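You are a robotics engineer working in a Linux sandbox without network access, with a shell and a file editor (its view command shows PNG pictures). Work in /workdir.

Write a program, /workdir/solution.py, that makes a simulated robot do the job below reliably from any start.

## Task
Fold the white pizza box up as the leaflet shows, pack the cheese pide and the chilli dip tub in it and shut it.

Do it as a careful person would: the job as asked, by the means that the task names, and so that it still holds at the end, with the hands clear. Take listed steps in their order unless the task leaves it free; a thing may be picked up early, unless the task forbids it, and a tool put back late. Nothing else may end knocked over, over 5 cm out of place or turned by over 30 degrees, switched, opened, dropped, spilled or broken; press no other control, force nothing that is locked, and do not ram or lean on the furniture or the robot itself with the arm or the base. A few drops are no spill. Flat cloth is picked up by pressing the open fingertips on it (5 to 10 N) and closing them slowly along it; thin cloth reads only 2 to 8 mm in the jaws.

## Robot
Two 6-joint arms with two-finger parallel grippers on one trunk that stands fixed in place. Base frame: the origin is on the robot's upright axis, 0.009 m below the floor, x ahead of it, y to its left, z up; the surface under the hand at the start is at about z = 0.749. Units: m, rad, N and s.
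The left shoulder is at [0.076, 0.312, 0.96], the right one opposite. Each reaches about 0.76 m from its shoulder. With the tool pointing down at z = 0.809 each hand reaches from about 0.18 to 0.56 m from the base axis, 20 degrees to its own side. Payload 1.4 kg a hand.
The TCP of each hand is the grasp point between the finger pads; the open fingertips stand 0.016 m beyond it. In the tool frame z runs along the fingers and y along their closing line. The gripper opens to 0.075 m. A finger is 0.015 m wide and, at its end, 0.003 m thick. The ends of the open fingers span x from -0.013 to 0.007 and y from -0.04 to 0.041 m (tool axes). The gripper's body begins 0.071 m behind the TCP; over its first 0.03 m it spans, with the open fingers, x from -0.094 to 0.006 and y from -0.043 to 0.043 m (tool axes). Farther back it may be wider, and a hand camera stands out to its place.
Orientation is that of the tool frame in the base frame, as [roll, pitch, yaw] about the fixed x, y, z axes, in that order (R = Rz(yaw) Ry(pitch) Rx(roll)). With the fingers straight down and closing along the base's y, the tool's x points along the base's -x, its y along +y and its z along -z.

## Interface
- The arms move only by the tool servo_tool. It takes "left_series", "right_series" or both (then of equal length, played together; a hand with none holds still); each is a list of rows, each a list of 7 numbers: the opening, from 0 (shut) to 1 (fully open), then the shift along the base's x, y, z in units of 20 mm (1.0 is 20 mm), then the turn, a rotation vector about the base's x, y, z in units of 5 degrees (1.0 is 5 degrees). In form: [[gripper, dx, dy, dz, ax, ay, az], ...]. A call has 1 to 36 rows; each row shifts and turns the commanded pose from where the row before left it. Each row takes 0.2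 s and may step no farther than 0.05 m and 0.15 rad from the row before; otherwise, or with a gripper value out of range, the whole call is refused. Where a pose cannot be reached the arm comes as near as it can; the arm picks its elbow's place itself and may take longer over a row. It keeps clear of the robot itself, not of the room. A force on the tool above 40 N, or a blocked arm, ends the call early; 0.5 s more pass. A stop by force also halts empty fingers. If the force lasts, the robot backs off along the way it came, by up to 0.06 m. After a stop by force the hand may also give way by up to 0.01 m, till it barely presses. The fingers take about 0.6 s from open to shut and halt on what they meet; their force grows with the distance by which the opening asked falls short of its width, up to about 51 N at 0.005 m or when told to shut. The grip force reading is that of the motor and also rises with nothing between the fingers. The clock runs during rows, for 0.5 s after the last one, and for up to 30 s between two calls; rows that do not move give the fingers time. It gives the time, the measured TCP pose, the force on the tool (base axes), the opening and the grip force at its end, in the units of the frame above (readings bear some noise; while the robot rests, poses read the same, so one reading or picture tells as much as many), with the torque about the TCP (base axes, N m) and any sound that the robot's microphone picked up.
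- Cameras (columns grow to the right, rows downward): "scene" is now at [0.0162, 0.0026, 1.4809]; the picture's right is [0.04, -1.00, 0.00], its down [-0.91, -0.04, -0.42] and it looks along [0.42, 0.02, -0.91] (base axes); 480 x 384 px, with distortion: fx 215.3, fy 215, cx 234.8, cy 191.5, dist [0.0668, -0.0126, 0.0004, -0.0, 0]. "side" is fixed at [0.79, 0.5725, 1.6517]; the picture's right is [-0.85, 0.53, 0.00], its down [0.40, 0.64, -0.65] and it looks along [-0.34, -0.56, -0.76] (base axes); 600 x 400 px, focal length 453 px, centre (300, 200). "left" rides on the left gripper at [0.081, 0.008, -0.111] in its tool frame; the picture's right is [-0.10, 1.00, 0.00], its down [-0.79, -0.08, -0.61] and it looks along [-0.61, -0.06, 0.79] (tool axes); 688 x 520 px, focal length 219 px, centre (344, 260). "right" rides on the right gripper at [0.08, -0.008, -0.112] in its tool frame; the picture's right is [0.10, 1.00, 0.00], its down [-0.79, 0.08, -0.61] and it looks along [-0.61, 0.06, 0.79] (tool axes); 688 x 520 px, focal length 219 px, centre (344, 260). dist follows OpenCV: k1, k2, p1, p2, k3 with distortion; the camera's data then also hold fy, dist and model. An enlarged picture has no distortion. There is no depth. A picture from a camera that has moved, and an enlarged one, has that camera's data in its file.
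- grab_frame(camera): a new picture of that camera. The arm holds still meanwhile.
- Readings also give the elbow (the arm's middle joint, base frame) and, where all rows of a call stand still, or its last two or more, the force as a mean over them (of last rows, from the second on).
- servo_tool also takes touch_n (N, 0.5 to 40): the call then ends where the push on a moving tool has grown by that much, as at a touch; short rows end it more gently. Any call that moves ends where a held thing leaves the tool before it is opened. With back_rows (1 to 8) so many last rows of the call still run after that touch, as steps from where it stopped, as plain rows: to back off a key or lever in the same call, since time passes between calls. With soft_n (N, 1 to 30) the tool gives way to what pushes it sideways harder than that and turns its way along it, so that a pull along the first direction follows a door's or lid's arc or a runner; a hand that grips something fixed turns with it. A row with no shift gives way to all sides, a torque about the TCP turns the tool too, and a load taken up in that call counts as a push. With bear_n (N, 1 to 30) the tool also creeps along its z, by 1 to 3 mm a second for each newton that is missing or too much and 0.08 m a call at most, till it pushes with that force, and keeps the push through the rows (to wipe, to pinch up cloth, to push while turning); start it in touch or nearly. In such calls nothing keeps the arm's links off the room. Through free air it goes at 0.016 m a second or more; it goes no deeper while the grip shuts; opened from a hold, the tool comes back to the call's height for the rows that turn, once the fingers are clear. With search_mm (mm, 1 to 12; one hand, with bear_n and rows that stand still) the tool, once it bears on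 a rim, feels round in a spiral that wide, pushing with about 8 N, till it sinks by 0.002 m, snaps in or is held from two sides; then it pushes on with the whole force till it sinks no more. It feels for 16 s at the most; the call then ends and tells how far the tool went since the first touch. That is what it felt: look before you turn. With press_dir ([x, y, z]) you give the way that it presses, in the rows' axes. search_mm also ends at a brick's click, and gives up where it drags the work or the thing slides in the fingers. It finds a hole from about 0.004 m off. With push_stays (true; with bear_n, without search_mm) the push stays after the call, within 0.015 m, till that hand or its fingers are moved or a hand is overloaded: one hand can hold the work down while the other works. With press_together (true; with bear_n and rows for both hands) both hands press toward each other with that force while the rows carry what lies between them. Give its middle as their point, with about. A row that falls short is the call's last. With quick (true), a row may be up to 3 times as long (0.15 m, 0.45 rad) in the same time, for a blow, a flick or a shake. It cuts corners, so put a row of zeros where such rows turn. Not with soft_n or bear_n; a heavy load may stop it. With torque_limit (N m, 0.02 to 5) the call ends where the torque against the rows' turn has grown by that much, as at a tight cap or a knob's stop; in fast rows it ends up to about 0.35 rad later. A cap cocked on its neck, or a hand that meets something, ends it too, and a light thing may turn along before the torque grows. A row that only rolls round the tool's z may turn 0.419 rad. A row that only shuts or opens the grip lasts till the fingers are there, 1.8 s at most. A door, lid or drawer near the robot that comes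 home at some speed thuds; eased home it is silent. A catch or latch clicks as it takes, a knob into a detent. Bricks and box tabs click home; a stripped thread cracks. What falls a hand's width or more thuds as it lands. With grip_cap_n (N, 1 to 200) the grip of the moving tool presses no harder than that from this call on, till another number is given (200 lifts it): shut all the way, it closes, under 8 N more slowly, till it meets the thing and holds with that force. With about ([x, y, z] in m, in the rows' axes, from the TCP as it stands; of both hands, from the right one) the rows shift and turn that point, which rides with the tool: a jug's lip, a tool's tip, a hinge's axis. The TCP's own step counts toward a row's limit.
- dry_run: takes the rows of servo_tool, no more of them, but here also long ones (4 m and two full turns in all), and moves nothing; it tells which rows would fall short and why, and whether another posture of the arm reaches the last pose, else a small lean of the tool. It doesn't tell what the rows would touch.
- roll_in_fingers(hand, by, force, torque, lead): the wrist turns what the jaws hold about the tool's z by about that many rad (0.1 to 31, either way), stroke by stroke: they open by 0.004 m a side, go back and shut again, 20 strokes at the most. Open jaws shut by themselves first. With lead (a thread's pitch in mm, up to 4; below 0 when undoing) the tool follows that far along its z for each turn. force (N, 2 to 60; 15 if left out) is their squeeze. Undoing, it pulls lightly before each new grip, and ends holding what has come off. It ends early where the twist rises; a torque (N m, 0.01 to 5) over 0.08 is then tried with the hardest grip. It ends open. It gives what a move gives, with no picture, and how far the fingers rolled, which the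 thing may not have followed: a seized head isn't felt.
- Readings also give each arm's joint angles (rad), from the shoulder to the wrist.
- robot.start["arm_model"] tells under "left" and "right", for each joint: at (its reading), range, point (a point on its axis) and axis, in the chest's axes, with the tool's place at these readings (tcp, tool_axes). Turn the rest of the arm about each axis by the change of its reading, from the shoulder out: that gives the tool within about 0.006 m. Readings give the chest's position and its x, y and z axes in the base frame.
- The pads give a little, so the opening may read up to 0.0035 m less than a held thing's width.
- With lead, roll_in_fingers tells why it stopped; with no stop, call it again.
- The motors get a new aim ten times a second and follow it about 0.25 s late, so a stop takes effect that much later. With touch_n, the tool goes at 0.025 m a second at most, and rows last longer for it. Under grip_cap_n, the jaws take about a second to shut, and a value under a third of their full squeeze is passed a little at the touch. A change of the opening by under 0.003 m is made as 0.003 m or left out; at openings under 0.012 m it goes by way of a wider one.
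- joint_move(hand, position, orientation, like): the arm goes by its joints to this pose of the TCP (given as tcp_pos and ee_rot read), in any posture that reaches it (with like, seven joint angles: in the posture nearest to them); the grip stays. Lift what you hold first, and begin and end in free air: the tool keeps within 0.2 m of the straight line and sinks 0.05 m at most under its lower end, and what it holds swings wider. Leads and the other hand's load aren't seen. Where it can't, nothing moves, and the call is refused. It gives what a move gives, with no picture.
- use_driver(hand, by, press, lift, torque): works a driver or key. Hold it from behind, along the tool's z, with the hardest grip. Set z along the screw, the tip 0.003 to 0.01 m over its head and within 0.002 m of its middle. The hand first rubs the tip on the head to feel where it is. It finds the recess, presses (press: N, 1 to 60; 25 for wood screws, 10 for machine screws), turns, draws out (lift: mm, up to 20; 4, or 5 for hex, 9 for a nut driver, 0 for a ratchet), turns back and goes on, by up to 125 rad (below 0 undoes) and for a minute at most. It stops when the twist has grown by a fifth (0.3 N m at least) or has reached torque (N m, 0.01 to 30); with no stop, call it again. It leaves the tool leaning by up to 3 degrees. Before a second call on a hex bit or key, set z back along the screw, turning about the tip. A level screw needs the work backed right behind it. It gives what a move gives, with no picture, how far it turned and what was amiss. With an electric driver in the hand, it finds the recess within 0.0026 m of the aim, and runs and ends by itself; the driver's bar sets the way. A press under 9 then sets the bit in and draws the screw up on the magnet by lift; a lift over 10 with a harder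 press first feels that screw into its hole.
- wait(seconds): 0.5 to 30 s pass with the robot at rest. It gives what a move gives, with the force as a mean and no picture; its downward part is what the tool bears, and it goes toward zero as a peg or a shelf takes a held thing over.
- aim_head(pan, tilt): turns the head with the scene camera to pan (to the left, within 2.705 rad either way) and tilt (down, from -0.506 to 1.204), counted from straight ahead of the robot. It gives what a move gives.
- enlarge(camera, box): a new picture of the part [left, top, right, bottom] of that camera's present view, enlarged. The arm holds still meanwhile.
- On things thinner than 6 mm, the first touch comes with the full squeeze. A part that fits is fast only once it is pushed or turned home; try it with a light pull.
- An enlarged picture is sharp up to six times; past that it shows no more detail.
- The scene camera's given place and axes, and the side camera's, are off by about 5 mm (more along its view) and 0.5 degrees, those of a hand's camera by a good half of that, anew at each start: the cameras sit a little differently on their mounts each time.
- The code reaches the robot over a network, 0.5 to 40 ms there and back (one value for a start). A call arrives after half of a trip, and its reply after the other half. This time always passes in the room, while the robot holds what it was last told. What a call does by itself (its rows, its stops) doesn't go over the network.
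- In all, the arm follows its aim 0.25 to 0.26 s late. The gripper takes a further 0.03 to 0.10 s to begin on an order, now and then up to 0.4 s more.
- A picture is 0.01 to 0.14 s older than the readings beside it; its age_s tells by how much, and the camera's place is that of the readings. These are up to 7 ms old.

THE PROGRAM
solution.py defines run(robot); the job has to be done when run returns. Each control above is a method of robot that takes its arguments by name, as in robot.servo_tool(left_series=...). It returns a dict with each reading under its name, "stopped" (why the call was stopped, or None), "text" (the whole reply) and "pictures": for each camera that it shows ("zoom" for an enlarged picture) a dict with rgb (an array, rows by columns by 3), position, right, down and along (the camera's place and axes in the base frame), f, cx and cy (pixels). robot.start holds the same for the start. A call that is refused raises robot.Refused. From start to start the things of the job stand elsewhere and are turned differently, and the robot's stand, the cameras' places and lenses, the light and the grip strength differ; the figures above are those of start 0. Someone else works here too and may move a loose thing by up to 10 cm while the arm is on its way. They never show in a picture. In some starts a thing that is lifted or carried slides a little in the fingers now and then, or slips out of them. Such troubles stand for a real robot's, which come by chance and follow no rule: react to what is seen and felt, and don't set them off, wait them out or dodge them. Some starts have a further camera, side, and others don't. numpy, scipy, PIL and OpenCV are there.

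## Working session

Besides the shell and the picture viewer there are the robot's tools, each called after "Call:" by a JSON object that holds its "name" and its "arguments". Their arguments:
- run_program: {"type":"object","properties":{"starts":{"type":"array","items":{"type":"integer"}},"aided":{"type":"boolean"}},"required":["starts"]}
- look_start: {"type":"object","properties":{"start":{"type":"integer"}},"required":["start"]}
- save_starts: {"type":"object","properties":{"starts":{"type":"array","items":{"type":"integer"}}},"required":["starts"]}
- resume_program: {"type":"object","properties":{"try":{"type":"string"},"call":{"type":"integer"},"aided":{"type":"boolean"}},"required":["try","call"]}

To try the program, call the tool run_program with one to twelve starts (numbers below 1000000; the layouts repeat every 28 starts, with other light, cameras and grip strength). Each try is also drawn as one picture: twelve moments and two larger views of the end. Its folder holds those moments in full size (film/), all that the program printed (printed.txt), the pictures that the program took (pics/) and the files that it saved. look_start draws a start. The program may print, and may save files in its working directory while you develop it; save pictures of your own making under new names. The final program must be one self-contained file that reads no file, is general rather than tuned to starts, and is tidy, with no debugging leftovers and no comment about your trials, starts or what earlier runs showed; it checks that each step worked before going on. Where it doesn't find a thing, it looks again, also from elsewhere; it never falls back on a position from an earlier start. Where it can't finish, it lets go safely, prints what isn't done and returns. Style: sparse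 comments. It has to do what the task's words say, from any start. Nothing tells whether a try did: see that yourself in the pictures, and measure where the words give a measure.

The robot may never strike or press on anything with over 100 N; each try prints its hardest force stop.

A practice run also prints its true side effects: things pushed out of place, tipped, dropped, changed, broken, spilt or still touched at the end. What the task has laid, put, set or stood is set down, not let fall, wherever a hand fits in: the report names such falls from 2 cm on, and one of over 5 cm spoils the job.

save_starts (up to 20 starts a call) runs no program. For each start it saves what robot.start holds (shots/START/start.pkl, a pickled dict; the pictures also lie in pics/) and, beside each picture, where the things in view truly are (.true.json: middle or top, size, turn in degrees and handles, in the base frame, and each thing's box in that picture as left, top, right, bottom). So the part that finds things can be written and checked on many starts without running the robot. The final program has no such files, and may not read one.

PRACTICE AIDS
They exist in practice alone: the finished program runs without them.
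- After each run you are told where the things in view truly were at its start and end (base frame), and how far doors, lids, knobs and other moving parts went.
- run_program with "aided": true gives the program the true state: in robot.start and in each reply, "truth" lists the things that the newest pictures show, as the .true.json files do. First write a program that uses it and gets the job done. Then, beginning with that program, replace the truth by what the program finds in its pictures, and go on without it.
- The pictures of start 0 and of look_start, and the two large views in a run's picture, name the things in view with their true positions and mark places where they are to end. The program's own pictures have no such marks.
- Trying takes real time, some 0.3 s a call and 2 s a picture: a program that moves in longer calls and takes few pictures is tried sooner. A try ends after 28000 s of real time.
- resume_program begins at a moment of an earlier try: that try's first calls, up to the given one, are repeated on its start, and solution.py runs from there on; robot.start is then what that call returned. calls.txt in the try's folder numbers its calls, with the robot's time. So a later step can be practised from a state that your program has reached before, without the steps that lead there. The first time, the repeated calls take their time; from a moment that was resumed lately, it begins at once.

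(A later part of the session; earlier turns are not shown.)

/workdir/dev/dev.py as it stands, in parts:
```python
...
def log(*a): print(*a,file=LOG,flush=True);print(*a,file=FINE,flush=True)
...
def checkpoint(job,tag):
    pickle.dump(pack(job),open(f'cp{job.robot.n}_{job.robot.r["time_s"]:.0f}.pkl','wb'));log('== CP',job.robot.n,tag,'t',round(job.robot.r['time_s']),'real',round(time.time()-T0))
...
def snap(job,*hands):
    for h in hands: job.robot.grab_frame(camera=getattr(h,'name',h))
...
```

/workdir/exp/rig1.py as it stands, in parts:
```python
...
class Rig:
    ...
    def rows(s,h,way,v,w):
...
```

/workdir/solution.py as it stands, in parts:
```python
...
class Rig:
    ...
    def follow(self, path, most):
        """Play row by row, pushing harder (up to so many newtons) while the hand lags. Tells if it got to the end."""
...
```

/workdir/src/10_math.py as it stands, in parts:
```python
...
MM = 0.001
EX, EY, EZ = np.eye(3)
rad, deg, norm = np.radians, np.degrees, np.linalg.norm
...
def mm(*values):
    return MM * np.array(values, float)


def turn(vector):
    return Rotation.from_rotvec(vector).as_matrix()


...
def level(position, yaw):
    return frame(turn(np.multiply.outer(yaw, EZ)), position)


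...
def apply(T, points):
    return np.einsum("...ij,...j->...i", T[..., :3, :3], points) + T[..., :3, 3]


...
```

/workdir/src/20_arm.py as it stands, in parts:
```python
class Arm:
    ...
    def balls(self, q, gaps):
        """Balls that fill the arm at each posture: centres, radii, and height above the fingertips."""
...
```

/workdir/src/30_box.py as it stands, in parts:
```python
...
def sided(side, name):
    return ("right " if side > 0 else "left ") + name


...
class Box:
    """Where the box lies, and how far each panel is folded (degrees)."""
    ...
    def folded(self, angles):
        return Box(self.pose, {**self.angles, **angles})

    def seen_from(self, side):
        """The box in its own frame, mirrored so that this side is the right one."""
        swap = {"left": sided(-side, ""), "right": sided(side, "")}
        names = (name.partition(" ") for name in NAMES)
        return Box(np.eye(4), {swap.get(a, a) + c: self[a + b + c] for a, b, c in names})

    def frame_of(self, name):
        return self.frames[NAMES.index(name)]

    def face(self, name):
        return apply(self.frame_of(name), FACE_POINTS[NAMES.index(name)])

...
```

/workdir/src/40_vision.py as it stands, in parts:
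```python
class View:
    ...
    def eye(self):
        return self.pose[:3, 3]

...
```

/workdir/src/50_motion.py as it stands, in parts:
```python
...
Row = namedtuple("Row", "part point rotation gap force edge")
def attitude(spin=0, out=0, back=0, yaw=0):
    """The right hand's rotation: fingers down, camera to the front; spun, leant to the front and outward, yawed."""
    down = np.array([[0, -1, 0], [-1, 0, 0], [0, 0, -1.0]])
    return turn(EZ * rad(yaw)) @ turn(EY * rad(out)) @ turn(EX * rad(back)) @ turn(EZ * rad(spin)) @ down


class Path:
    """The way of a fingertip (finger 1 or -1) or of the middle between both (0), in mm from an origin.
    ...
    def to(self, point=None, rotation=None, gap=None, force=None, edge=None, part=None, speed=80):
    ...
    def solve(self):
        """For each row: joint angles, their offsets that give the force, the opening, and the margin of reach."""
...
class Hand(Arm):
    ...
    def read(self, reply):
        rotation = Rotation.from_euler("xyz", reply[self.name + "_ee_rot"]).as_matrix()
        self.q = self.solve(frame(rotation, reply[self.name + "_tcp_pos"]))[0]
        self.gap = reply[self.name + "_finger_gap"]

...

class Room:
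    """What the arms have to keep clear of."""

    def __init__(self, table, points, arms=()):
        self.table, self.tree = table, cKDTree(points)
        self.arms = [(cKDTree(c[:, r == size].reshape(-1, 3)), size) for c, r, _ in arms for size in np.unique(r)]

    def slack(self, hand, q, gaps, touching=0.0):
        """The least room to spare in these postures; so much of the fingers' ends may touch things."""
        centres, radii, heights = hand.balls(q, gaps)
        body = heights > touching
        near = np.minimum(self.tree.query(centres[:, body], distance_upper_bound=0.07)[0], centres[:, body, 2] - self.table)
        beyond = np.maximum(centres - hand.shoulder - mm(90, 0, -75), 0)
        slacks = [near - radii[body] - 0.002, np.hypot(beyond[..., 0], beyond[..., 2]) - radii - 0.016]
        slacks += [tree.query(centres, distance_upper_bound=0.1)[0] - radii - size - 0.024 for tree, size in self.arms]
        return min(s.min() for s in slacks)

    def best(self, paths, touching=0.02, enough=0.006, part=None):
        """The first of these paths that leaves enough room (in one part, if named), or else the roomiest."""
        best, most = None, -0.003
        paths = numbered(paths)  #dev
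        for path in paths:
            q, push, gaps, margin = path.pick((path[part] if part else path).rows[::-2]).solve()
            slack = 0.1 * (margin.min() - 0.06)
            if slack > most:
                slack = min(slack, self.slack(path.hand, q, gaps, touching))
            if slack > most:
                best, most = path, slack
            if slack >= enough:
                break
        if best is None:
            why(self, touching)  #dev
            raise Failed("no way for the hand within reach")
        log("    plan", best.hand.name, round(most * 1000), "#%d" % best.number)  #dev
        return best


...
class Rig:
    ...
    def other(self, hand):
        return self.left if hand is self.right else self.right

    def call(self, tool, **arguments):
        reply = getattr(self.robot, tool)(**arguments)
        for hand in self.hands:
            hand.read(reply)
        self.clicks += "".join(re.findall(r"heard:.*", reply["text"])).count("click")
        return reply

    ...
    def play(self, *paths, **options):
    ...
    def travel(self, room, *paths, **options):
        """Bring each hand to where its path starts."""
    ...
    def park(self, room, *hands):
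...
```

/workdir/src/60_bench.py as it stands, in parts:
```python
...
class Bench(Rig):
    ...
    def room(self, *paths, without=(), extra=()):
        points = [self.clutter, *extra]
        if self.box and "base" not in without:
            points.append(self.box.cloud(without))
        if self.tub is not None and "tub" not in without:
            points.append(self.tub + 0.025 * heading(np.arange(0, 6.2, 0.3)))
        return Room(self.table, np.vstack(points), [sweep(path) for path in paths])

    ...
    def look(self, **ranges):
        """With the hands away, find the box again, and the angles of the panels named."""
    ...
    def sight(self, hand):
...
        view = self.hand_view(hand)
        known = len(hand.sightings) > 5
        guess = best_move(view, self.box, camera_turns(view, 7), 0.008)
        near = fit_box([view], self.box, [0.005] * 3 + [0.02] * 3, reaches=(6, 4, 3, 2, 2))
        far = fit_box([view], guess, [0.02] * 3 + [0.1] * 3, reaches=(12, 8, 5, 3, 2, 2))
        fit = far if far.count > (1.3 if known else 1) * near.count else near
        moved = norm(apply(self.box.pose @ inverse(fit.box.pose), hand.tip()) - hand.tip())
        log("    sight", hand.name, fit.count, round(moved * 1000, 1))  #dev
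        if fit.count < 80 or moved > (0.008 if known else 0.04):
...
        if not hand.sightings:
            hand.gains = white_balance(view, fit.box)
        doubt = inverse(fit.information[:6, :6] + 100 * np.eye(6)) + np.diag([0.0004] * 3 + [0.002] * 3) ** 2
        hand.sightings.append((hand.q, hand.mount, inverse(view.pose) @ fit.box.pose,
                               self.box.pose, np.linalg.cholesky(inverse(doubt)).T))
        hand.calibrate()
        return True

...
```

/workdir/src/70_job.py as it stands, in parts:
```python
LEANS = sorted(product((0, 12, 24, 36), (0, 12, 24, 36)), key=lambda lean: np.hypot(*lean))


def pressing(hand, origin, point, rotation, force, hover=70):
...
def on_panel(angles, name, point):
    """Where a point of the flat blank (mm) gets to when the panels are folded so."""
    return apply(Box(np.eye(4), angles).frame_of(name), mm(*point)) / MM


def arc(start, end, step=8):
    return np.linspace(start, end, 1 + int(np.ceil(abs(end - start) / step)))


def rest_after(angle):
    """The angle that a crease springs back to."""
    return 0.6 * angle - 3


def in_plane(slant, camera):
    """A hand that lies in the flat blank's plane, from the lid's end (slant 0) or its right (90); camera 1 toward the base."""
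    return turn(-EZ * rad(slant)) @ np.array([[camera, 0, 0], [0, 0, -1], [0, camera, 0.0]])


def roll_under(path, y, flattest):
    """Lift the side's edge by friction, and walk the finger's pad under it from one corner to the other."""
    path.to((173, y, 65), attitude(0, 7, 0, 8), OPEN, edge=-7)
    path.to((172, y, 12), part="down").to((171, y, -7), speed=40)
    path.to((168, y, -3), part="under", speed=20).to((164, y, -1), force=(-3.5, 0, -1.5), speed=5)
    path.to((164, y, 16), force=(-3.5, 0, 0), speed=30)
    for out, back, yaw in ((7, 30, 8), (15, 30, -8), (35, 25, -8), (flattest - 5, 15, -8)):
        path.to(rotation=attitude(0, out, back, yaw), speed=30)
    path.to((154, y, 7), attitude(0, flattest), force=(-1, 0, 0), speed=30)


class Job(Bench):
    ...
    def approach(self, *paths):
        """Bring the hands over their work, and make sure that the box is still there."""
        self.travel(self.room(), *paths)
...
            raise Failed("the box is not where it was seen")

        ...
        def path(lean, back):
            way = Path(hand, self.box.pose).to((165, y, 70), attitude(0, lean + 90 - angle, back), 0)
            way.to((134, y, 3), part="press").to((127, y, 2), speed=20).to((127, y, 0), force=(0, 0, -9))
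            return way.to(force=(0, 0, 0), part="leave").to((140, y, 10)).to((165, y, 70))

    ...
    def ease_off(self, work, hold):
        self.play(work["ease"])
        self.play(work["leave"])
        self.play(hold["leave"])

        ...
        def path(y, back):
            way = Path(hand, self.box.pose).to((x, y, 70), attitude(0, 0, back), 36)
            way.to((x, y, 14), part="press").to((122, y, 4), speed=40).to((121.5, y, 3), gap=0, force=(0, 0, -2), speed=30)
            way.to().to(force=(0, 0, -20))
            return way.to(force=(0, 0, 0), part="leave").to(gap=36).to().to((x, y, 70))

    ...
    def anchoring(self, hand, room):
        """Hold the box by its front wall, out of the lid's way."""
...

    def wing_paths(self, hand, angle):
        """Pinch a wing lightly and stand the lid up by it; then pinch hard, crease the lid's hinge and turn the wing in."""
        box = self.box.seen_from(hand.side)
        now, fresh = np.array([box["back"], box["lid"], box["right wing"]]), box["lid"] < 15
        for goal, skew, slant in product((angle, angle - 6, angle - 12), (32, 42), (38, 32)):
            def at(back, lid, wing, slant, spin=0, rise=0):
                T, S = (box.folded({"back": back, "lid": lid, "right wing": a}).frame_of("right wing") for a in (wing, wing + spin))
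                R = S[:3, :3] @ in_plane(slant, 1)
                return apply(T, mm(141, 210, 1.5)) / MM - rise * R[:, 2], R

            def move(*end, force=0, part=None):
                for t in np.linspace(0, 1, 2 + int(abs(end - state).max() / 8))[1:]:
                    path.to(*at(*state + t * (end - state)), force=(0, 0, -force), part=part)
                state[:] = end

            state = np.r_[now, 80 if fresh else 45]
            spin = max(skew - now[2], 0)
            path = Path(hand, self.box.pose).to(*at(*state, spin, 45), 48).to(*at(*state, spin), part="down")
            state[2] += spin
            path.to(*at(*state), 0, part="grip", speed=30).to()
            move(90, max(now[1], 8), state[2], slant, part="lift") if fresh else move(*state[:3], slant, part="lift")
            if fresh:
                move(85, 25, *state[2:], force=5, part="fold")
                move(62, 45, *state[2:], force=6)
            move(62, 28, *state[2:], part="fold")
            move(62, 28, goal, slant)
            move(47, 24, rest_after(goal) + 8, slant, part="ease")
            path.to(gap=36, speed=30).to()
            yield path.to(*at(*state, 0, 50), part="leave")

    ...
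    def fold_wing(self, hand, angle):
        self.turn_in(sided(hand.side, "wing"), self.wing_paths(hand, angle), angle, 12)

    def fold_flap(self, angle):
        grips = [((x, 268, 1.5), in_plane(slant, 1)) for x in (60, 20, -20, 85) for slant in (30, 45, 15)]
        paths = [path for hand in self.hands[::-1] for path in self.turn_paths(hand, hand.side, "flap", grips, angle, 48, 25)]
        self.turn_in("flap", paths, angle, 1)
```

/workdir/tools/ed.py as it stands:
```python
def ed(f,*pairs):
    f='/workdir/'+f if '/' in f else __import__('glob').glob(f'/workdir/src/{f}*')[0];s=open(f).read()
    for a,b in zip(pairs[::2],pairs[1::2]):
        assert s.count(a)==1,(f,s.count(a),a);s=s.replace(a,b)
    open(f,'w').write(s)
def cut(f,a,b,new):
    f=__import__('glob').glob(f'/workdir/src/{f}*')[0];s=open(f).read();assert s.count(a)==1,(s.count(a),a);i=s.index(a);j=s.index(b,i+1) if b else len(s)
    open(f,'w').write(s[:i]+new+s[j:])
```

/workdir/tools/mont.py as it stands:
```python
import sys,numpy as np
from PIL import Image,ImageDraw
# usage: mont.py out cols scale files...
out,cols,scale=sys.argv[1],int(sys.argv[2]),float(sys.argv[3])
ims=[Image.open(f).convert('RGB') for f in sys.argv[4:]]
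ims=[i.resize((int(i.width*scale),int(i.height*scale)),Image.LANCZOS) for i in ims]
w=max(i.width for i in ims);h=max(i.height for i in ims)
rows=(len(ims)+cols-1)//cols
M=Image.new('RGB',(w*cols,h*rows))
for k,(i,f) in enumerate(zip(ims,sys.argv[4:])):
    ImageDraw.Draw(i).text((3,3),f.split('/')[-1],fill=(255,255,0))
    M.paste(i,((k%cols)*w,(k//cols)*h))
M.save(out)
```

View /workdir/pics/m.png

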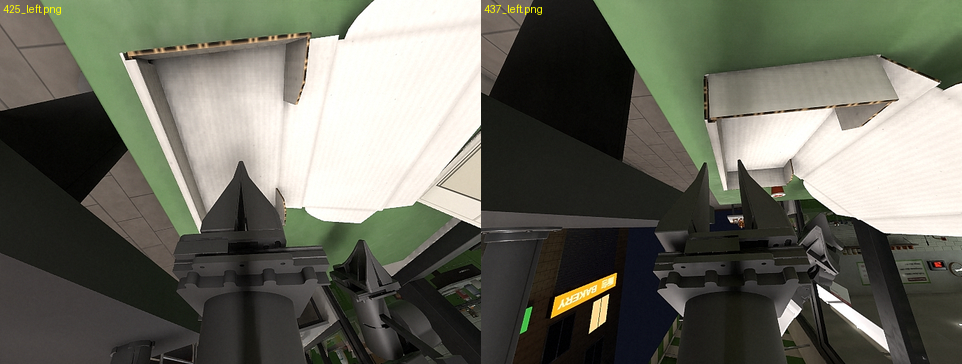

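```bash
cd /workdir && python3 - <<'E'
exec(open('tools/ed.py').read())
ed('60','''        """Look at the box with a hand's camera and learn from it how the arm truly stands."""''','''        """Tell if a hand's camera finds the box in its place, and learn from that how the arm truly stands."""''',
'''(0.008 if known else 0.04):
            return False''','''(0.008 if known else 0.04):
            return fit.count >= 60 and moved < 0.014''')
ed('70','if not self.sight(paths[0].hand):','if not any(self.sight(path.hand) for path in paths):')
E
tools/build <<'E'
def script(job,resumed):
    for h in job.hands[::-1]:
        job.fold_wing(h,152)
        checkpoint(job,'wing')
    job.fold_flap(140)
    checkpoint(job,'flap')
E
```

```text
(no output)
```

Call:
{"name": "resume_program", "arguments": {"try": "040_start25", "call": 369, "aided": true}}

```text
start 25: the program ran to its end; ended at 894 s after 46 calls; force stops 0; side effects: none; picture: runs/041_start25/film.png
truly, at the start (base frame, m): white pizza box middle [0.47, -0.112, 0.747], turned -96.0 degrees; cheese pide middle [0.39, 0.215, 0.763], turned -36.0 degrees; white pizza box inside top [0.471, -0.112, 0.749], turned -96.0 degrees; chilli dip tub middle [0.371, -0.325, 0.762], turned -95.0 degrees; white pizza box right front ear middle [0.359, -0.246, 0.747], turned to -0.0 degrees (shut 90.0, open 0.0); white pizza box left front ear middle [0.388, 0.041, 0.747], turned to -0.0 degrees (shut 90.0, open 0.0); white pizza box inner wall middle [0.325, -0.097, 0.747], turned to 0.0 degrees (shut 90.0, open 0.0); white pizza box right side middle [0.455, -0.256, 0.747], turned to 0.0 degrees (shut 90.0, open 0.0); white pizza box wall top middle [0.35, -0.1, 0.747], turned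 to -0.0 degrees (shut 90.0, open 0.0); white pizza box front wall middle [0.376, -0.103, 0.747], turned to -0.0 degrees (shut 90.0, open 0.0); white pizza box left side middle [0.484, 0.031, 0.747], turned to 0.0 degrees (shut 90.0, open 0.0); pide board middle [0.39, 0.215, 0.749], turned -124.0 degrees; white pizza box right back ear middle [0.548, -0.265, 0.747], turned to 0.0 degrees (shut 90.0, open 0.0); white pizza box back wall middle [0.563, -0.122, 0.747], turned to -0.0 degrees (shut 90.0, open 0.0); white pizza box left back ear middle [0.578, 0.021, 0.747], turned to 0.0 degrees (shut 90.0, open 0.0); white pizza box right lid wing middle [0.641, -0.265, 0.747], turned to 0.0 degrees (shut 90.0, open 0.0)
truly, at the end (base frame, m): white pizza box middle [0.345, -0.039, 0.747], turned -96.0 degrees; cheese pide middle [0.39, 0.215, 0.763], turned -36.0 degrees; white pizza box inside top [0.347, -0.039, 0.749], turned -96.0 degrees; chilli dip tub middle [0.41, -0.376, 0.762], turned -96.0 degrees; pide board middle [0.39, 0.215, 0.749], turned -124.0 degrees; white pizza box right side middle [0.333, -0.159, 0.77], turned to 90.0 degrees (shut 90.0, open 0.0); white pizza box right lid wing middle [0.454, -0.167, 0.848], turned to 89.5 degrees (shut 90.0, open 0.0); white pizza box right back ear middle [0.402, -0.141, 0.77], turned to 92.0 degrees (shut 90.0, open 0.0)
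truly, parts that move: white pizza box right front ear turns from 90 (shut) to 0 (open) degrees: -0 at the start, -0 to -0 on the way, -0 at the end; white pizza box left front ear turns from 90 (shut) to 0 (open) degrees: -0 at the start, -0 to -0 on the way, -0 at the end; white pizza box inner wall turns from 90 (shut) to 0 (open) degrees: 0 at the start, 0 to 93.5 on the way, 92.8 at the end; white pizza box right side turns from 90 (shut) to 0 (open) degrees: 0 at the start, 0 to 90.1 on the way, 90 at the end; white pizza box wall top turns from 90 (shut) to 0 (open) degrees: -0 at the start, -0 to 88.7 on the way, 86.3 at the end; white pizza box front wall turns from 90 (shut) to 0 (open) degrees: -0 at the start, -0 to 90.4 on the way, 89.4 at the end; white pizza box left side turns from 90 (shut) to 0 (open) degrees: 0 at the start, 0 to 89.2 on the way, 89.1 at the end; white pizza box right back ear turns from 90 (shut) to 0 (open) degrees: 0 at the start, 0 to 92.1 on the way, 92 at the end
```

```bash
cd /workdir && tools/lg 'plan|\.down|\.press'
```

```text
#### 041_start25
resume /workdir/runs/040_start25/cp369_762.pkl
 turn right [-0.835 0.257 -0.487] [ 0.544 0.289 -0.788]
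 sight left 177 9.4
 l.grip (79 -65 22) e(-1 3 0) F(1 0 -10) g9 inner=92 box+[ 4 0 0 -1 0]
 r.grip (139 160 108) e(1 2 -2) F(0 0 0) g26 back=48
 r.lift (142 46 134) e(4 0 -4) F(0 -1 1) g2 back=89 lid=8 RW=31
 r.fold (94 78 133) e(-3 -4 -2) F(0 1 1) g2 back=65 lid=24 flap=-17 RW=150
 r.ease (114 110 131) e(-1 -1 0) F(0 0 0) back=46 lid=15 flap=-6 RW=90
 r.leave (113 93 173) e(1 -1 -5) F(0 0 2) 
 l.leave (81 -69 57) e(1 -1 -5) F(2 -1 3) rim=88
 look 384 310/359 [338. -39.] -96 [-2. -1.] front=90/89? rim=82/88? inner=98/91? back=51/46? lid=7/15? RS=89/90 RF=91 RB=93/92 RW=90/90 LS=89/89? LF=89 LB=90/90?
== CP 384 wing t 810 real 104
 turn left [-0.835 0.357 -0.419] [ 0.544 0.289 -0.788]
 sight right 140 5.1
 r.grip (77 -67 23) e(-3 1 1) F(1 0 -9) g9 box+[3 0 0 1 0]
 l.grip (139 139 117) e(2 2 -6) F(0 -1 0) g19 back=49
 l.lift (143 54 136) e(6 8 -1) F(0 -2 2) g7 back=80 lid=19 LW=16 box+[-1 1 2 1 1]
 l.fold (95 78 131) e(-2 -4 -3) F(0 1 1) g2 back=62 lid=28 flap=-18 LW=150 box+[ 0 0 -2 0 -1]
 l.ease (114 110 130) e(-1 0 -1) F(0 0 0) back=46 lid=18 flap=-7 LW=89
 l.leave (111 94 169) e(0 0 -8) F(0 -1 2) 
 r.leave (81 -69 58) e(1 -1 -4) F(2 -1 4) 
 look 399 304/356 [340. -39.] -96 [-2. -0.] front=90/89? rim=82/87? inner=98/92? back=50/46? lid=11/18? RS=89/90 RF=91 RB=93/92 RW=90/90 LS=89/89? LF=89 LB=90/90? LW=90/89?
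== CP 399 wing t 858 real 179
 turn right [-0.5 -0.055 -0.864] [-0.5 0.843 -0.197]
 sight left 189 5.4
 l.grip (78 -67 21) e(-2 1 -1) F(1 0 -8) g9 box+[ 2 -1 0 -1 0]
 r.grip (60 166 168) e(0 1 -3) F(0 0 1) g28 
 r.fold (59 146 156) e(-1 0 -1) F(0 0 0) g2 back=42 lid=24 flap=101
 r.ease (60 152 169) e(0 -1 1) F(0 0 -1) back=44 lid=18 flap=54
 r.leave (81 131 198) e(-2 1 -1) F(0 -1 1) 
 l.leave (81 -69 58) e(1 -1 -4) F(1 0 3) 
 look 415 237/290 [343. -39.] -96 [-2. -0.] front=90/89? rim=82/86? inner=98/93? back=46/44? lid=16/18? flap=46/54? RS=89/90 RF=91 RB=93/92 RW=90/90 LS=89/89? LF=89 LB=90/89? LW=90/89?
== CP 415 flap t 894 real 219
```

```bash
cd /workdir && cat > /tmp/t.py <<'E'
def script(job,resumed):
    for pose in (job.box.pose,level(np.r_[.39,0,job.table],rad(-90))):
      h=job.right
      for cam in (1,-1):
        for x,slant in ((60,0),(60,20),(70,45),(85,65),(92,80)):
            out=[]
            for back,lid in ((35,8),(45,17),(65,28)):
                A=np.arange(0,171,10);rows=[]
                for a in A:
                    T=Box(np.eye(4),{'back':back,'lid':lid,'flap':a}).frame_of('flap')
                    rows.append(Row('',apply(T,mm(x,272,1.5))/MM,T[:3,:3]@in_plane(slant,cam),0,(0,0,0),0))
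                q,_,_,m=Path(h,pose,rows=rows).solve();ok=A[m>.12];out.append(f"{ok.min()}-{ok.max()}" if len(ok) else 'none')
                if back==45: qq=q[14].round(1)
            log('R',cam,slant,*out,qq)
E
tools/build < /tmp/t.py; tools/fk 25 runs/041_start25/cp399*; cat /tmp/fk/log.txt
```

```text
R 1 0 60-130 40-110 0-80 [-0.8  1.3  2.1 -2.4  0.8  2. ]
R 1 20 50-120 30-100 0-70 [-0.7  1.3  2.3 -2.5  1.2  1.9]
R 1 45 40-110 10-100 0-60 [-0.4  1.2  2.5 -2.5  1.9  1.8]
R 1 65 30-110 10-100 0-60 [-0.1  1.1  2.5 -2.4  2.5  1.7]
R 1 80 40-120 20-100 0-60 [ 0.   1.   2.4 -2.2  2.9  1.7]
R -1 0 50-120 90-100 none [-0.6  1.3  2.3 -2.6  0.9 -1.2]
R -1 20 40-120 20-100 0-60 [-0.4  1.2  2.4 -2.5  1.5 -1.4]
R -1 45 30-120 10-100 0-70 [-0.1  1.1  2.4 -2.3  2.2 -1.4]
R -1 65 20-120 0-100 0-70 [ 0.   1.   2.2 -2.1  2.7 -1.5]
R -1 80 50-130 30-110 0-70 [ 0.1  1.   2.1 -1.9  3.  -1.5]
R 1 0 80-130 50-110 10-80 [-0.8  1.3  1.8 -2.1  0.9  2. ]
R 1 20 70-130 40-110 0-70 [-0.7  1.2  2.  -2.2  1.3  1.8]
R 1 45 60-120 30-100 0-70 [-0.4  1.2  2.2 -2.2  2.   1.8]
R 1 65 50-120 20-100 0-70 [-0.2  1.1  2.1 -2.   2.5  1.7]
R 1 80 40-130 20-110 0-70 [-0.1  1.1  2.  -1.9  2.9  1.7]
R -1 0 70-130 80-110 60-80 [-0.6  1.3  2.1 -2.3  1.  -1.3]
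R -1 20 60-120 40-100 0-70 [-0.4  1.2  2.2 -2.2  1.5 -1.4]
R -1 45 50-130 20-110 0-70 [-0.2  1.1  2.1 -2.   2.2 -1.5]
R -1 65 50-140 10-110 0-70 [-0.1  1.1  1.9 -1.8  2.6 -1.5]
R -1 80 50-150 30-120 0-80 [-0.   1.1  1.7 -1.6  2.9 -1.5]
```

```bash
cd /workdir && python3 - <<'E'
exec(open('tools/ed.py').read())
cut('70','    def wing_paths(',None,'''    def steering(self, hand, name, point, slant, skew, stages):
        """Pinch a wing or the flap and take it through stages: part, angles (back, lid, panel, hand's slant), push."""
        box = self.box.seen_from(hand.side)

        def at(back, lid, angle, slant, spin=0, rise=0):
            T, S = (box.folded({"back": back, "lid": lid, name: a}).frame_of(name) for a in (angle, angle + spin))
            R = S[:3, :3] @ in_plane(slant)
            return apply(T, mm(*point, 1.5)) / MM - rise * R[:, 2], R

        state, spin = np.array([box["back"], box["lid"], box[name], slant]), max(skew - box[name], 0)
        path = Path(hand, self.box.pose).to(*at(*state, spin, 45), 48).to(*at(*state, spin), part="down")
        state[2] += spin
        path.to(*at(*state), 0, part="grip", speed=30).to().to().to().to().to().to()
        for part, goal, push in stages:
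            for state in np.linspace(state, goal, 2 + int(abs(goal - state).max() / 8))[1:]:
                path.to(*at(*state), force=(0, 0, -push), part=part)
        return path.to(gap=36, speed=30).to().to(*at(*state, 0, 50), part="leave")

    def wing_paths(self, hand, angle):
        now = self.box[sided(hand.side, "wing")]
        for goal, skew, slant in product((angle, angle - 6, angle - 12), (32, 42), (38, 32)):
            first = max(now, skew)
            yield self.steering(hand, "right wing", (141, 210), 80 if self.box["lid"] < 8 else 55, skew, [
                ("lift", (80, 15, first, slant), 0), ("fold", (85, 25, first, slant), 5), ("fold", (62, 45, first, slant), 6),
                ("fold", (62, 26, first + 30, slant), 0), ("fold", (62, 26, goal, slant), 0),
                ("ease", (47, LID_REST, rest_after(goal) + 8, slant), 0)])

    def flap_paths(self, angle):
        for (back, lid, goal), skew, slant, hand in product(((20, 3, angle), (15, 0, angle), (15, 0, angle - 10)),
                                                            (32, 44), (45, 60), self.hands):
            yield self.steering(hand, "flap", (70, 268), slant, skew, [
                ("lift", (42, LID_REST, 85, slant), 0), ("fold", (back, lid, goal, slant), 0),
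                ("ease", (42, LID_REST, rest_after(goal) + 8, slant), 0)])

    def turn_in(self, name, paths, angle):
        """Fold a wing or the flap with one of these paths while the other hand holds the box."""
        work = self.room(without=["back"]).best(paths, touching=0.03)
        hold = self.anchoring(self.other(work.hand), self.room(work))
        self.approach(hold, work)
        self.play(work["down"], hold["press"])
        self.play(hold["grip"], grip_cap_n=40)
        self.play(work["grip"], grip_cap_n=9)
        self.play(work["lift"])
        self.play(work["fold"], grip_cap_n=45)
        self.call("wait", seconds=12)
        self.ease_off(work, hold)
        self.box = self.box.folded({"lid": LID_REST, name: rest_after(angle)})
        self.look(back=(20, 70), **{name: (-10, 110)})

    def fold_wing(self, hand, angle):
        self.turn_in(sided(hand.side, "wing"), self.wing_paths(hand, angle), angle)

    def fold_flap(self, angle):
        self.turn_in("flap", self.flap_paths(angle), angle)

    def closing_paths(self, hand):
        """The fingers get behind the lid from the side and ride on it as it comes down."""
        now = self.box["back"] + self.box["lid"]
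        for lean, low, spin in product((55, 45), (40, 48, 32), (0, 30, -30, -60, 60, 90, -90)):
            def ride(slope, part, push=2.5, off=0):
                back = np.interp(slope, (now - 20, now, 122), (self.box["back"] - 15, self.box["back"], 90))
                x = np.interp(slope, (95, 130), (85, 25)) + off
                normal = turn(EX * rad(slope))[:, 2]
                path.to(on_panel({"back": back, "lid": slope - back}, "lid", (x, 196, 0)) - normal * np.interp(slope, (80, 130), (20, 3)),
                        attitude(spin, np.interp(slope, (90, 140), (lean, low)), np.interp(slope, (70, 110, 150), (0, -20, 0))), 0,
                        force=push * normal, part=part, speed=60)

            path = Path(hand, self.box.pose)
            ride(now - 8, "start", 0, 70)
            ride(now - 8, "down", 0)
            for part, slopes in (("fold", arc(now, 138)), ("lower", arc(138, 157)), ("enter", arc(157, 172, 4))):
                for slope in slopes:
                    ride(slope, part, np.interp(slope, (now, 120), (0, 2.5)))
            ride(180, "shut", 12)
            yield path.to(force=(0, 0, 0), part="leave").to(path.rows[-1].point + (20, 0, 60))

    def tuck_paths(self, hand):
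        """The flat of a finger sweeps the hanging flap in, past the front wall."""
        for x, out, back in product((0, 25, 50), (30, 40, 20), (17, 24)):
            def tip(flap):
                return on_panel({"back": 90, "lid": 67, "flap": flap}, "flap", (x, 285.4, 0)) - (0, 3, 10)

            first = tip(self.box["flap"])
            path = Path(hand, self.box.pose).to(first + (0, -25, 25), attitude(90, out, back), 0)
            path.to(first + (0, -15, 3), part="down")
            for flap in arc(self.box["flap"], 108):
                path.to(tip(flap), force=(0, 2, 0), part="tuck", speed=20)
            yield path.to().to(first + (0, -20, 10), force=(0, 0, 0), part="leave").to(first + (60, -25, 40))

    def shut(self):
        work = self.room(without=["back"]).best(self.closing_paths(self.right))
        hold = self.anchoring(self.left, self.room(work["fold"], extra=[self.box.folded({"back": 90, "lid": 48}).face("flap")]))
        tuck = self.room(work["lower"], work["enter"], without=["base"]).best(self.tuck_paths(self.left))
        self.approach(hold, work)
        self.play(work["down"], hold["press"])
        self.play(hold["grip"], grip_cap_n=40)
        self.play(work["fold"])
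        self.play(hold["leave"])
        self.travel(self.room(without=["back"]), tuck)
        self.play(work["lower"], tuck["down"])
        snap(self, self.left)  #dev
        self.play(tuck["tuck"])
        snap(self, self.left)  #dev
        self.play(work["enter"])
        snap(self, self.left)  #dev
        self.play(tuck["leave"])
        self.play(work["shut"])
        snap(self, self.left)  #dev
        self.play(work["leave"])
        snap(self, self.left)  #dev
''')
cut('70','def in_plane(','def roll_under','''def in_plane(slant):
    """A hand that lies in the flat blank's plane, camera toward the base: from the lid's end (0) or its right (90)."""
    return turn(-EZ * rad(slant)) @ np.array([[1, 0, 0], [0, 0, -1], [0, 1, 0.0]])


''')
ed('70','key=lambda lean: np.hypot(*lean))\n','key=lambda lean: np.hypot(*lean))\nLID_REST = 17\n')
E
tools/build <<'E'
def script(job,resumed):
    job.box=job.box.folded({'back':45,'lid':17})
    job.fold_flap(140)
    checkpoint(job,'flap')
    job.shut()
    job.park(job.room());job.call('wait',seconds=20);snap(job,'scene');log(state(job))
E
tools/fk 25 runs/041_start25/cp399*
```

```text
 plan left 16 #0 plan right 7 #0 == CP 412 flap t 27 real 0 plan right 40 #0
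 why 0 left things -12 grip h76
 why 1 left things -11 press h76
 why 2 left things -11 leave h61
 why 3 left things -13 leave h76 ERROR Failed('no way for the hand within reach') [('shut', 1506), ('anchoring', 1386), ('best', 699)] 
```

```bash
cd /workdir && python3 - <<'E'
exec(open('tools/ed.py').read())
ed('70','''            path = Path(hand, self.box.pose).to(first + (0, -25, 25), attitude(90, out, back), 0)
            path.to(first + (0, -15, 3), part="down")
''','''            path = Path(hand, self.box.pose).to((x, -67, 75), attitude(90, out, 26), 0, edge=5)
            path.to((x, -67, 54), part="press").to((x, -67, 48), speed=15).to(force=(0, 0, -10))
            path.to(force=(0, 0, 0), part="down").to((x, -72, 60)).to((x, first[1] - 15, 60))
            path.to(first + (0, -15, 3), attitude(90, out, back))
''','''        hold = self.anchoring(self.left, self.room(work["fold"], extra=[self.box.folded({"back": 90, "lid": 48}).face("flap")]))
        tuck = self.room(work["lower"], work["enter"], without=["base"]).best(self.tuck_paths(self.left))
        self.approach(hold, work)
        self.play(work["down"], hold["press"])
        self.play(hold["grip"], grip_cap_n=40)
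        self.play(work["fold"])
        self.play(hold["leave"])
        self.travel(self.room(without=["back"]), tuck)
        self.play(work["lower"], tuck["down"])
''','''        tuck = self.room(work, without=["base"]).best(self.tuck_paths(self.left))
        self.approach(tuck, work)
        self.play(work["down"], tuck["press"])
        self.play(work["fold"])
        self.play(tuck["down"])
        self.play(work["lower"])
''')
E
tools/rebuild; tools/fk 25 runs/041_start25/cp399*
```

```text
 plan left 16 #0 plan right 7 #0 == CP 412 flap t 27 real 0 plan right 40 #0 plan left 7 #6 
```

Call:
{"name": "resume_program", "arguments": {"try": "041_start25", "call": 399, "aided": true}}

```text
start 25: the program ran to its end; ended at 961 s after 36 calls; force stops 0; side effects: none; picture: runs/042_start25/film.png
truly, at the start (base frame, m): white pizza box middle [0.47, -0.112, 0.747], turned -96.0 degrees; cheese pide middle [0.39, 0.215, 0.763], turned -36.0 degrees; white pizza box inside top [0.471, -0.112, 0.749], turned -96.0 degrees; chilli dip tub middle [0.371, -0.325, 0.762], turned -95.0 degrees; white pizza box right front ear middle [0.359, -0.246, 0.747], turned to -0.0 degrees (shut 90.0, open 0.0); white pizza box left front ear middle [0.388, 0.041, 0.747], turned to -0.0 degrees (shut 90.0, open 0.0); white pizza box inner wall middle [0.325, -0.097, 0.747], turned to 0.0 degrees (shut 90.0, open 0.0); white pizza box right side middle [0.455, -0.256, 0.747], turned to 0.0 degrees (shut 90.0, open 0.0); white pizza box wall top middle [0.35, -0.1, 0.747], turned to -0.0 degrees (shut 90.0, open 0.0); white pizza box front wall middle [0.376, -0.103, 0.747], turned to -0.0 degrees (shut 90.0, open 0.0); white pizza box left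 side middle [0.484, 0.031, 0.747], turned to 0.0 degrees (shut 90.0, open 0.0); pide board middle [0.39, 0.215, 0.749], turned -124.0 degrees; white pizza box right back ear middle [0.548, -0.265, 0.747], turned to 0.0 degrees (shut 90.0, open 0.0); white pizza box back wall middle [0.563, -0.122, 0.747], turned to -0.0 degrees (shut 90.0, open 0.0); white pizza box left back ear middle [0.578, 0.021, 0.747], turned to 0.0 degrees (shut 90.0, open 0.0); white pizza box right lid wing middle [0.641, -0.265, 0.747], turned to 0.0 degrees (shut 90.0, open 0.0)
truly, at the end (base frame, m): white pizza box middle [0.18, 0.016, 0.747], turned -111.0 degrees; cheese pide middle [0.39, 0.215, 0.763], turned -36.0 degrees; white pizza box inside top [0.181, 0.016, 0.749], turned -111.0 degrees; chilli dip tub middle [0.41, -0.376, 0.762], turned -96.0 degrees; white pizza box right lid wing middle [0.266, -0.142, 0.838], turned to 89.5 degrees (shut 90.0, open 0.0); pide board middle [0.39, 0.215, 0.749], turned -124.0 degrees; white pizza box left side middle [0.223, 0.13, 0.77], turned to 89.1 degrees (shut 90.0, open 0.0); white pizza box right back ear middle [0.208, -0.098, 0.77], turned to 91.9 degrees (shut 90.0, open 0.0)
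truly, parts that move: white pizza box right front ear turns from 90 (shut) to 0 (open) degrees: -0 at the start, -0 to -0 on the way, -0 at the end; white pizza box left front ear turns from 90 (shut) to 0 (open) degrees: -0 at the start, -0 to -0 on the way, -0 at the end; white pizza box inner wall turns from 90 (shut) to 0 (open) degrees: 0 at the start, 0 to 93.6 on the way, 92.9 at the end; white pizza box right side turns from 90 (shut) to 0 (open) degrees: 0 at the start, 0 to 90.1 on the way, 90 at the end; white pizza box wall top turns from 90 (shut) to 0 (open) degrees: -0 at the start, -0 to 88.7 on the way, 86.2 at the end; white pizza box front wall turns from 90 (shut) to 0 (open) degrees: -0 at the start, -0 to 90.4 on the way, 89.4 at the end; white pizza box left side turns from 90 (shut) to 0 (open) degrees: 0 at the start, 0 to 89.1 on the way, 89.1 at the end; white pizza box right back ear turns from 90 (shut) to 0 (open) degrees: 0 at the start, 0 to 92.1 on the way, 91.9 at the end
```

```bash
cd /workdir && tools/lg 'plan'; d=$(ls -d runs/*|tail -1); python3 tools/mont.py pics/m.png 3 0.5 $(ls $d/pics/*_left.png | tail -5) $(ls $d/pics/*_scene.png | tail -1)
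```

```text
#### 042_start25
resume /workdir/runs/041_start25/cp399_858.pkl
 sight right 162 11.1
 l.down (69 175 170) e(-1 0 3) F(0 0 0) r.press (79 -68 23) e(-1 0 1) F(-1 0 -2) 
 r.grip (79 -70 22) e(-1 -2 0) F(0 0 -10) g9 
 l.grip (71 166 165) e(1 2 -4) F(0 0 0) g13 back=44 lid=21 flap=7
 l.lift (69 159 159) e(-1 1 2) F(-1 2 -1) g8 back=38 lid=23 flap=70
 l.fold (62 217 85) e(-8 -2 11) F(1 1 0) g2 back=-0 lid=38 flap=126 LW=70 box+[ 6 -5 0 -2 0]
 l.ease (69 160 152) e(-1 2 -4) F(3 -4 2) back=14 lid=17 flap=75 LW=72
 l.leave (104 130 171) e(-1 2 -3) F(3 -5 2) 
 r.leave (81 -69 58) e(1 -1 -4) F(1 -1 4) 
 look 415 204/289 [345. -42.] -97 [-2. -0.] front=90/89? rim=82/86? inner=98/93? back=15/14? lid=17/17? flap=80/75? RS=89/90 RF=91 RB=93/92 RW=90/90? LS=89/89? LF=89 LB=90/90? LW=90/72?
== CP 415 flap t 905 real 259
 sight left 147 2.0
 r.down (86 196 17) e(1 -1 -4) F(0 0 0) l.press (-6 -65 52) e(-6 2 4) F(1 -1 -10) 
 r.fold (23 22 108) e(-2 7 5) F(-1 -2 -4) back=91 lid=43 box+[-1 2 0 1 0]
 l.down (-1 -90 58) e(-1 0 -4) F(2 -1 3) back=41 lid=19 box+[-166 48 0 -20 0]
 r.lower (32 -10 71) e(7 -11 -10) F(0 0 0) 
 l.tuck (-2 -51 57) e(-2 8 4) F(0 1 0) back=35 lid=25 box+[2 0 0 0 0]
 r.enter (27 -4 62) e(2 2 0) F(-1 0 -2) flap=78 box+[-1 3 0 0 0]
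 l.leave (58 -98 97) e(-2 2 -2) F(2 -1 3) lid=23
 r.shut (51 -11 22) e(26 -3 -29) F(0 -1 -5) back=26 lid=28 flap=92 box+[-2 4 0 2 0]
 r.leave (44 -9 107) e(-1 -1 -4) F(2 0 2) back=35 lid=19 flap=75 box+[ 0 2 -2 3 4]
 box+[ 0 0 2 0 -4]
```

View /workdir/pics/m.png

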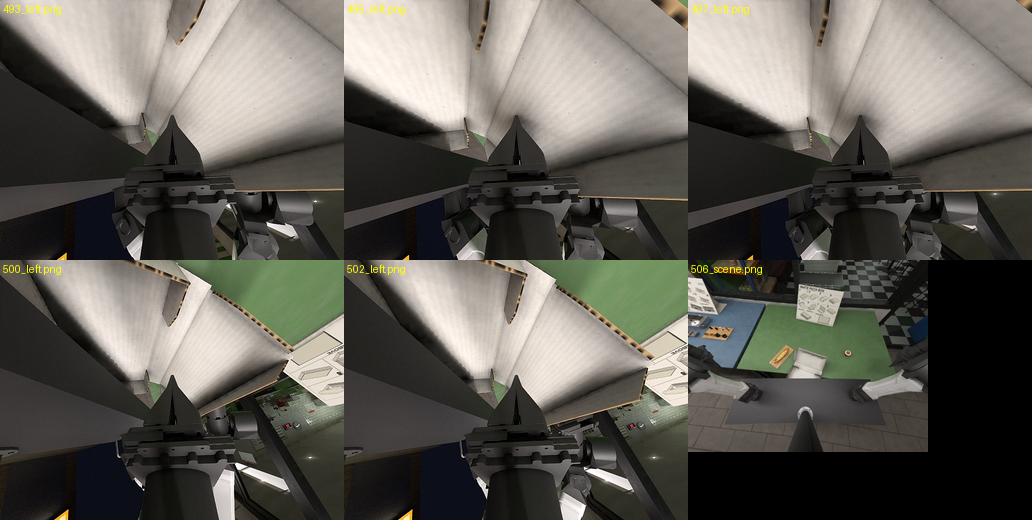

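```bash
cd /workdir && python3 - <<'E'
exec(open('tools/ed.py').read())
cut('70','    def tuck_paths(',None,'''    def tuck_paths(self, hand):
        """One finger holds the box down by its front wall; the other opens and guides the flap in behind that wall."""
        for back, out, x in product((38, 32), (15, 28, 40), (0, 25, 50)):
            path = Path(hand, self.box.pose, finger=-1).to((x, -68, 75), attitude(90, out, back), 0)
            path.to((x, -68, 56), part="press").to((x, -68, 50), speed=15).to(force=(0, 0, -11))
            path.to(rotation=attitude(90, out, 25), gap=13, part="tuck", speed=20).to()
            yield path.to(force=(0, 0, 0), part="leave").to((x, -76, 60), speed=30).to((x + 40, -95, 75))

    def shut(self):
        work = self.room(without=["back"]).best(self.closing_paths(self.right))
        tuck = self.room(work, without=["base"]).best(self.tuck_paths(self.left))
        self.approach(tuck, work)
        self.play(work["down"], tuck["press"])
        self.play(work["fold"])
        self.follow(work["lower"], 7)
        snap(self, self.left)  #dev
        self.play(tuck["tuck"])
        snap(self, self.left)  #dev
        self.follow(work["enter"], 12)
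        snap(self, self.left)  #dev
        self.play(tuck["leave"])
        self.play(work["shut"])
        snap(self, self.left)  #dev
        self.play(work["leave"])
        snap(self, self.left)  #dev
''')
ed('70','("fold", arc(now, 138)), ("lower", arc(138, 157)), ("enter", arc(157, 172, 4))','("fold", arc(now, 147)), ("lower", [151, 155]), ("enter", arc(159, 171, 4))',
'np.interp(slope, (now, 120), (0, 2.5))','np.interp(slope, (now, 120), (0, 3.5))',
'''((20, 3, angle), (15, 0, angle), (15, 0, angle - 10)),
                                                            (32, 44), (45, 60), self.hands):
            yield self.steering(hand, "flap", (70, 268), slant, skew, [
                ("lift", (42, LID_REST, 85, slant), 0), ("fold", (back, lid, goal, slant), 0),
                ("ease", (42, LID_REST, rest_after(goal) + 8, slant), 0)])''','''((20, 12, angle), (14, 12, angle), (14, 12, angle - 8)),
                                                            (36, 46), (25, 35), self.hands):
            yield self.steering(hand, "flap", (25, 268), slant, skew, [
                ("lift", (42, LID_REST, 60, slant), 0), ("fold", (38, LID_REST, 95, slant), -3),
                ("fold", (back, lid, goal, slant), -6), ("ease", (32, LID_REST, rest_after(goal) + 8, slant), 0)])''',
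'''                path.to(*at(*state), force=(0, 0, -push), part=part)''','''                path.to(*at(*state), force=-push * turn(EX * rad(state[0] + 0.6 * state[1]))[:, 1], part=part)''',
'self.look(back=(20, 70), **{name','self.look(back=(10, 70), **{name')
E
tools/build <<'E'
def script(job,resumed):
    job.box=job.box.folded({'back':45,'lid':17})
    job.fold_flap(130)
    checkpoint(job,'flap')
    job.shut()
    job.park(job.room());job.call('wait',seconds=20);snap(job,'scene');log(state(job))
E
tools/fk 25 runs/041_start25/cp399*; python3 - <<'E'
exec(open('/workdir/solution.py').read().split('import pickle,os')[0])
R=attitude(90);print('finger=-1 right hand offset', R@np.array([0,-1*-1,0]))
E
```

```text
 plan right 23 #1 plan left 7 #0 == CP 411 flap t 26 real 0 plan right 39 #0 plan left 7 #5 
finger=-1 right hand offset [-2.22044605e-16 -1.00000000e+00  0.00000000e+00]
```

Call:
{"name": "resume_program", "arguments": {"try": "041_start25", "call": 399, "aided": true}}

```text
start 25: the program ran to its end; ended at 915 s after 19 calls; force stops 0; side effects: st box roll is still touched; picture: runs/043_start25/film.png
truly, at the start (base frame, m): white pizza box middle [0.47, -0.112, 0.747], turned -96.0 degrees; cheese pide middle [0.39, 0.215, 0.763], turned -36.0 degrees; white pizza box inside top [0.471, -0.112, 0.749], turned -96.0 degrees; chilli dip tub middle [0.371, -0.325, 0.762], turned -95.0 degrees; white pizza box right front ear middle [0.359, -0.246, 0.747], turned to -0.0 degrees (shut 90.0, open 0.0); white pizza box left front ear middle [0.388, 0.041, 0.747], turned to -0.0 degrees (shut 90.0, open 0.0); white pizza box inner wall middle [0.325, -0.097, 0.747], turned to 0.0 degrees (shut 90.0, open 0.0);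 white pizza box right side middle [0.455, -0.256, 0.747], turned to 0.0 degrees (shut 90.0, open 0.0); white pizza box wall top middle [0.35, -0.1, 0.747], turned to -0.0 degrees (shut 90.0, open 0.0); white pizza box front wall middle [0.376, -0.103, 0.747], turned to -0.0 degrees (shut 90.0, open 0.0); white pizza box left side middle [0.484, 0.031, 0.747], turned to 0.0 degrees (shut 90.0, open 0.0); pide board middle [0.39, 0.215, 0.749], turned -124.0 degrees; white pizza box right back ear middle [0.548, -0.265, 0.747], turned to 0.0 degrees (shut 90.0, open 0.0); white pizza box back wall middle [0.563, -0.122, 0.747], turned to -0.0 degrees (shut 90.0, open 0.0); white pizza box left back ear middle [0.578, 0.021, 0.747], turned to 0.0 degrees (shut 90.0, open 0.0); white pizza box right lid wing middle [0.641, -0.265, 0.747], turned to 0.0 degrees (shut 90.0, open 0.0)
truly, at the end (base frame, m): white pizza box middle [0.354, -0.037, 0.747], turned -95.0 degrees; cheese pide middle [0.39, 0.215, 0.763], turned -36.0 degrees; white pizza box inside top [0.355, -0.037, 0.749], turned -95.0 degrees; chilli dip tub middle [0.41, -0.376, 0.762], turned -96.0 degrees; white pizza box wall top middle [0.286, -0.031, 0.792], turned to 86.4 degrees (shut 90.0, open 0.0); white pizza box front wall middle [0.282, -0.03, 0.77], turned to 89.4 degrees (shut 90.0, open 0.0); white pizza box inner wall middle [0.289, -0.031, 0.771], turned to 92.7 degrees (shut 90.0, open 0.0); white pizza box right lid wing middle [0.483, -0.166, 0.837], turned to 89.5 degrees (shut 90.0, open 0.0); white pizza box lid middle [0.504, -0.05, 0.824], turned to 15.6 degrees (shut 90.0, open 0.0); white pizza box right back ear middle [0.412, -0.139, 0.77], turned to 92.0 degrees (shut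 90.0, open 0.0); white pizza box lid flap middle [0.536, -0.053, 0.89], turned to 75.0 degrees (shut 90.0, open 0.0); white pizza box back wall middle [0.444, -0.045, 0.76], turned to 34.7 degrees (shut 90.0, open 0.0); white pizza box left side middle [0.365, 0.084, 0.77], turned to 89.1 degrees (shut 90.0, open 0.0); white pizza box right side middle [0.343, -0.158, 0.77], turned to 90.0 degrees (shut 90.0, open 0.0); white pizza box left back ear middle [0.431, 0.053, 0.77], turned to 89.4 degrees (shut 90.0, open 0.0); white pizza box left lid wing middle [0.504, 0.067, 0.837], turned to 89.3 degrees (shut 90.0, open 0.0)
truly, parts that move: white pizza box right front ear turns from 90 (shut) to 0 (open) degrees: -0 at the start, -0 to -0 on the way, -0 at the end; white pizza box left front ear turns from 90 (shut) to 0 (open) degrees: -0 at the start, -0 to -0 on the way, -0 at the end; white pizza box inner wall turns from 90 (shut) to 0 (open) degrees: 0 at the start, 0 to 93.4 on the way, 92.7 at the end; white pizza box right side turns from 90 (shut) to 0 (open) degrees: 0 at the start, 0 to 90.1 on the way, 90 at the end; white pizza box wall top turns from 90 (shut) to 0 (open) degrees: -0 at the start, -0 to 87.3 on the way, 86.4 at the end; white pizza box front wall turns from 90 (shut) to 0 (open) degrees: -0 at the start, -0 to 89.6 on the way, 89.4 at the end; white pizza box left side turns from 90 (shut) to 0 (open) degrees: 0 at the start, 0 to 89.1 on the way, 89.1 at the end; white pizza box right back ear turns from 90 (shut) to 0 (open) degrees: 0 at the start, 0 to 92 on the way, 92 at the end
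```

```bash
cd /workdir && tools/fine 'plan'; d=$(ls -d runs/*|tail -1); python3 tools/mont.py pics/m.png 3 0.5 $(ls $d/pics/*_left.png | tail -5) $(ls $d/pics/*_scene.png | tail -1)
```

```text
resume /workdir/runs/041_start25/cp399_858.pkl
 sight left 203 7.9
 r.down (24 176 171) e(-1 1 4) F(0 0 -1) l.press (80 -66 22) e(0 2 0) F(0 0 0) 
 l.grip (78 -66 22) e(-2 2 0) F(0 0 -9) g9 box+[ 2 -1 0 -1 0]
 r.grip (25 165 170) e(0 2 1) F(0 0 0) g11 lid=22 flap=12
 r.lift (25 166 165) e(0 2 4) F(-1 1 -1) g11 back=40 lid=24 flap=35
 r.fold (18 214 113) e(-7 5 20) F(1 4 2) g2 back=24 lid=13 flap=126 box+[12 3 3 1 2]
 r.ease (22 187 138) e(-3 2 -1) F(1 -2 1) back=33 lid=16 flap=75
 r.leave (45 156 172) e(-1 2 -1) F(0 -2 1) box+[-2 -1 -1 0 -1]
 l.leave (81 -67 58) e(1 1 -4) F(1 -1 3) box+[ 0 0 -2 0 -1]
 look 414 238/294 [352. -38.] -95 [-2. -1.] front=90/89? rim=82/86? inner=98/93? back=34/35? lid=17/16? flap=78/75? RS=89/90 RF=91 RB=93/92? RW=90/90 LS=89/89? LF=89 LB=9
== CP 414 flap t 904 real 69
 sight left 143 1.6
 !! 418 left hand out of reach, approached as far as the arm can: row 7 (row 7: the arm would meet the robot's body; short by 0.008 m and 0.035 rad)
ERROR Failed('the arm stopped short: out of reach') [('shut', 1503), ('play', 764), ('send', 754)]ls: cannot access 'runs/043_start25/pics/*_scene.png': No such file or directory
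```

View /workdir/pics/m.png

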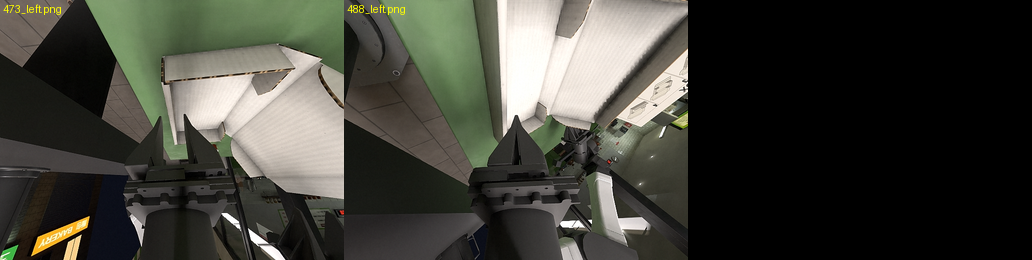

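```bash
cd /workdir && python3 - <<'E'
exec(open('tools/ed.py').read())
ed('50','''        beyond = np.maximum(centres - hand.shoulder - mm(90, 0, -75), 0)
        slacks = [near - radii[body] - 0.002, np.hypot(beyond[..., 0], beyond[..., 2]) - radii - 0.016]
''','''        slacks = [near - radii[body] - 0.002, off_trunk(hand, centres, radii)]
''','''                slack = min(slack, self.slack(path.hand, q, gaps, touching))
''','''                aimed = off_trunk(path.hand, *path.hand.balls(q + push, gaps)[:2])
                slack = min(slack, aimed.min(), self.slack(path.hand, q, gaps, touching))
''','''class Room:''','''def off_trunk(hand, centres, radii):
    beyond = np.maximum(centres - hand.shoulder - mm(90, 0, -75), 0)
    return np.hypot(beyond[..., 0], beyond[..., 2]) - radii - 0.016


class Room:''')
ed('70','product((38, 32), (15, 28, 40), (0, 25, 50))','product((37, 32, 28), (15, 28, 5), (0, 25, 50))','grip_cap_n=9)','grip_cap_n=45 if name == "flap" else 9)')
E
tools/build <<'E'
def script(job,resumed):
    job.shut()
    job.park(job.room());job.call('wait',seconds=20);snap(job,'scene');log(state(job))
E
tools/fk 25 runs/043_start25/cp414*
```

```text
 plan right 32 #0 plan left 8 #18 
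```

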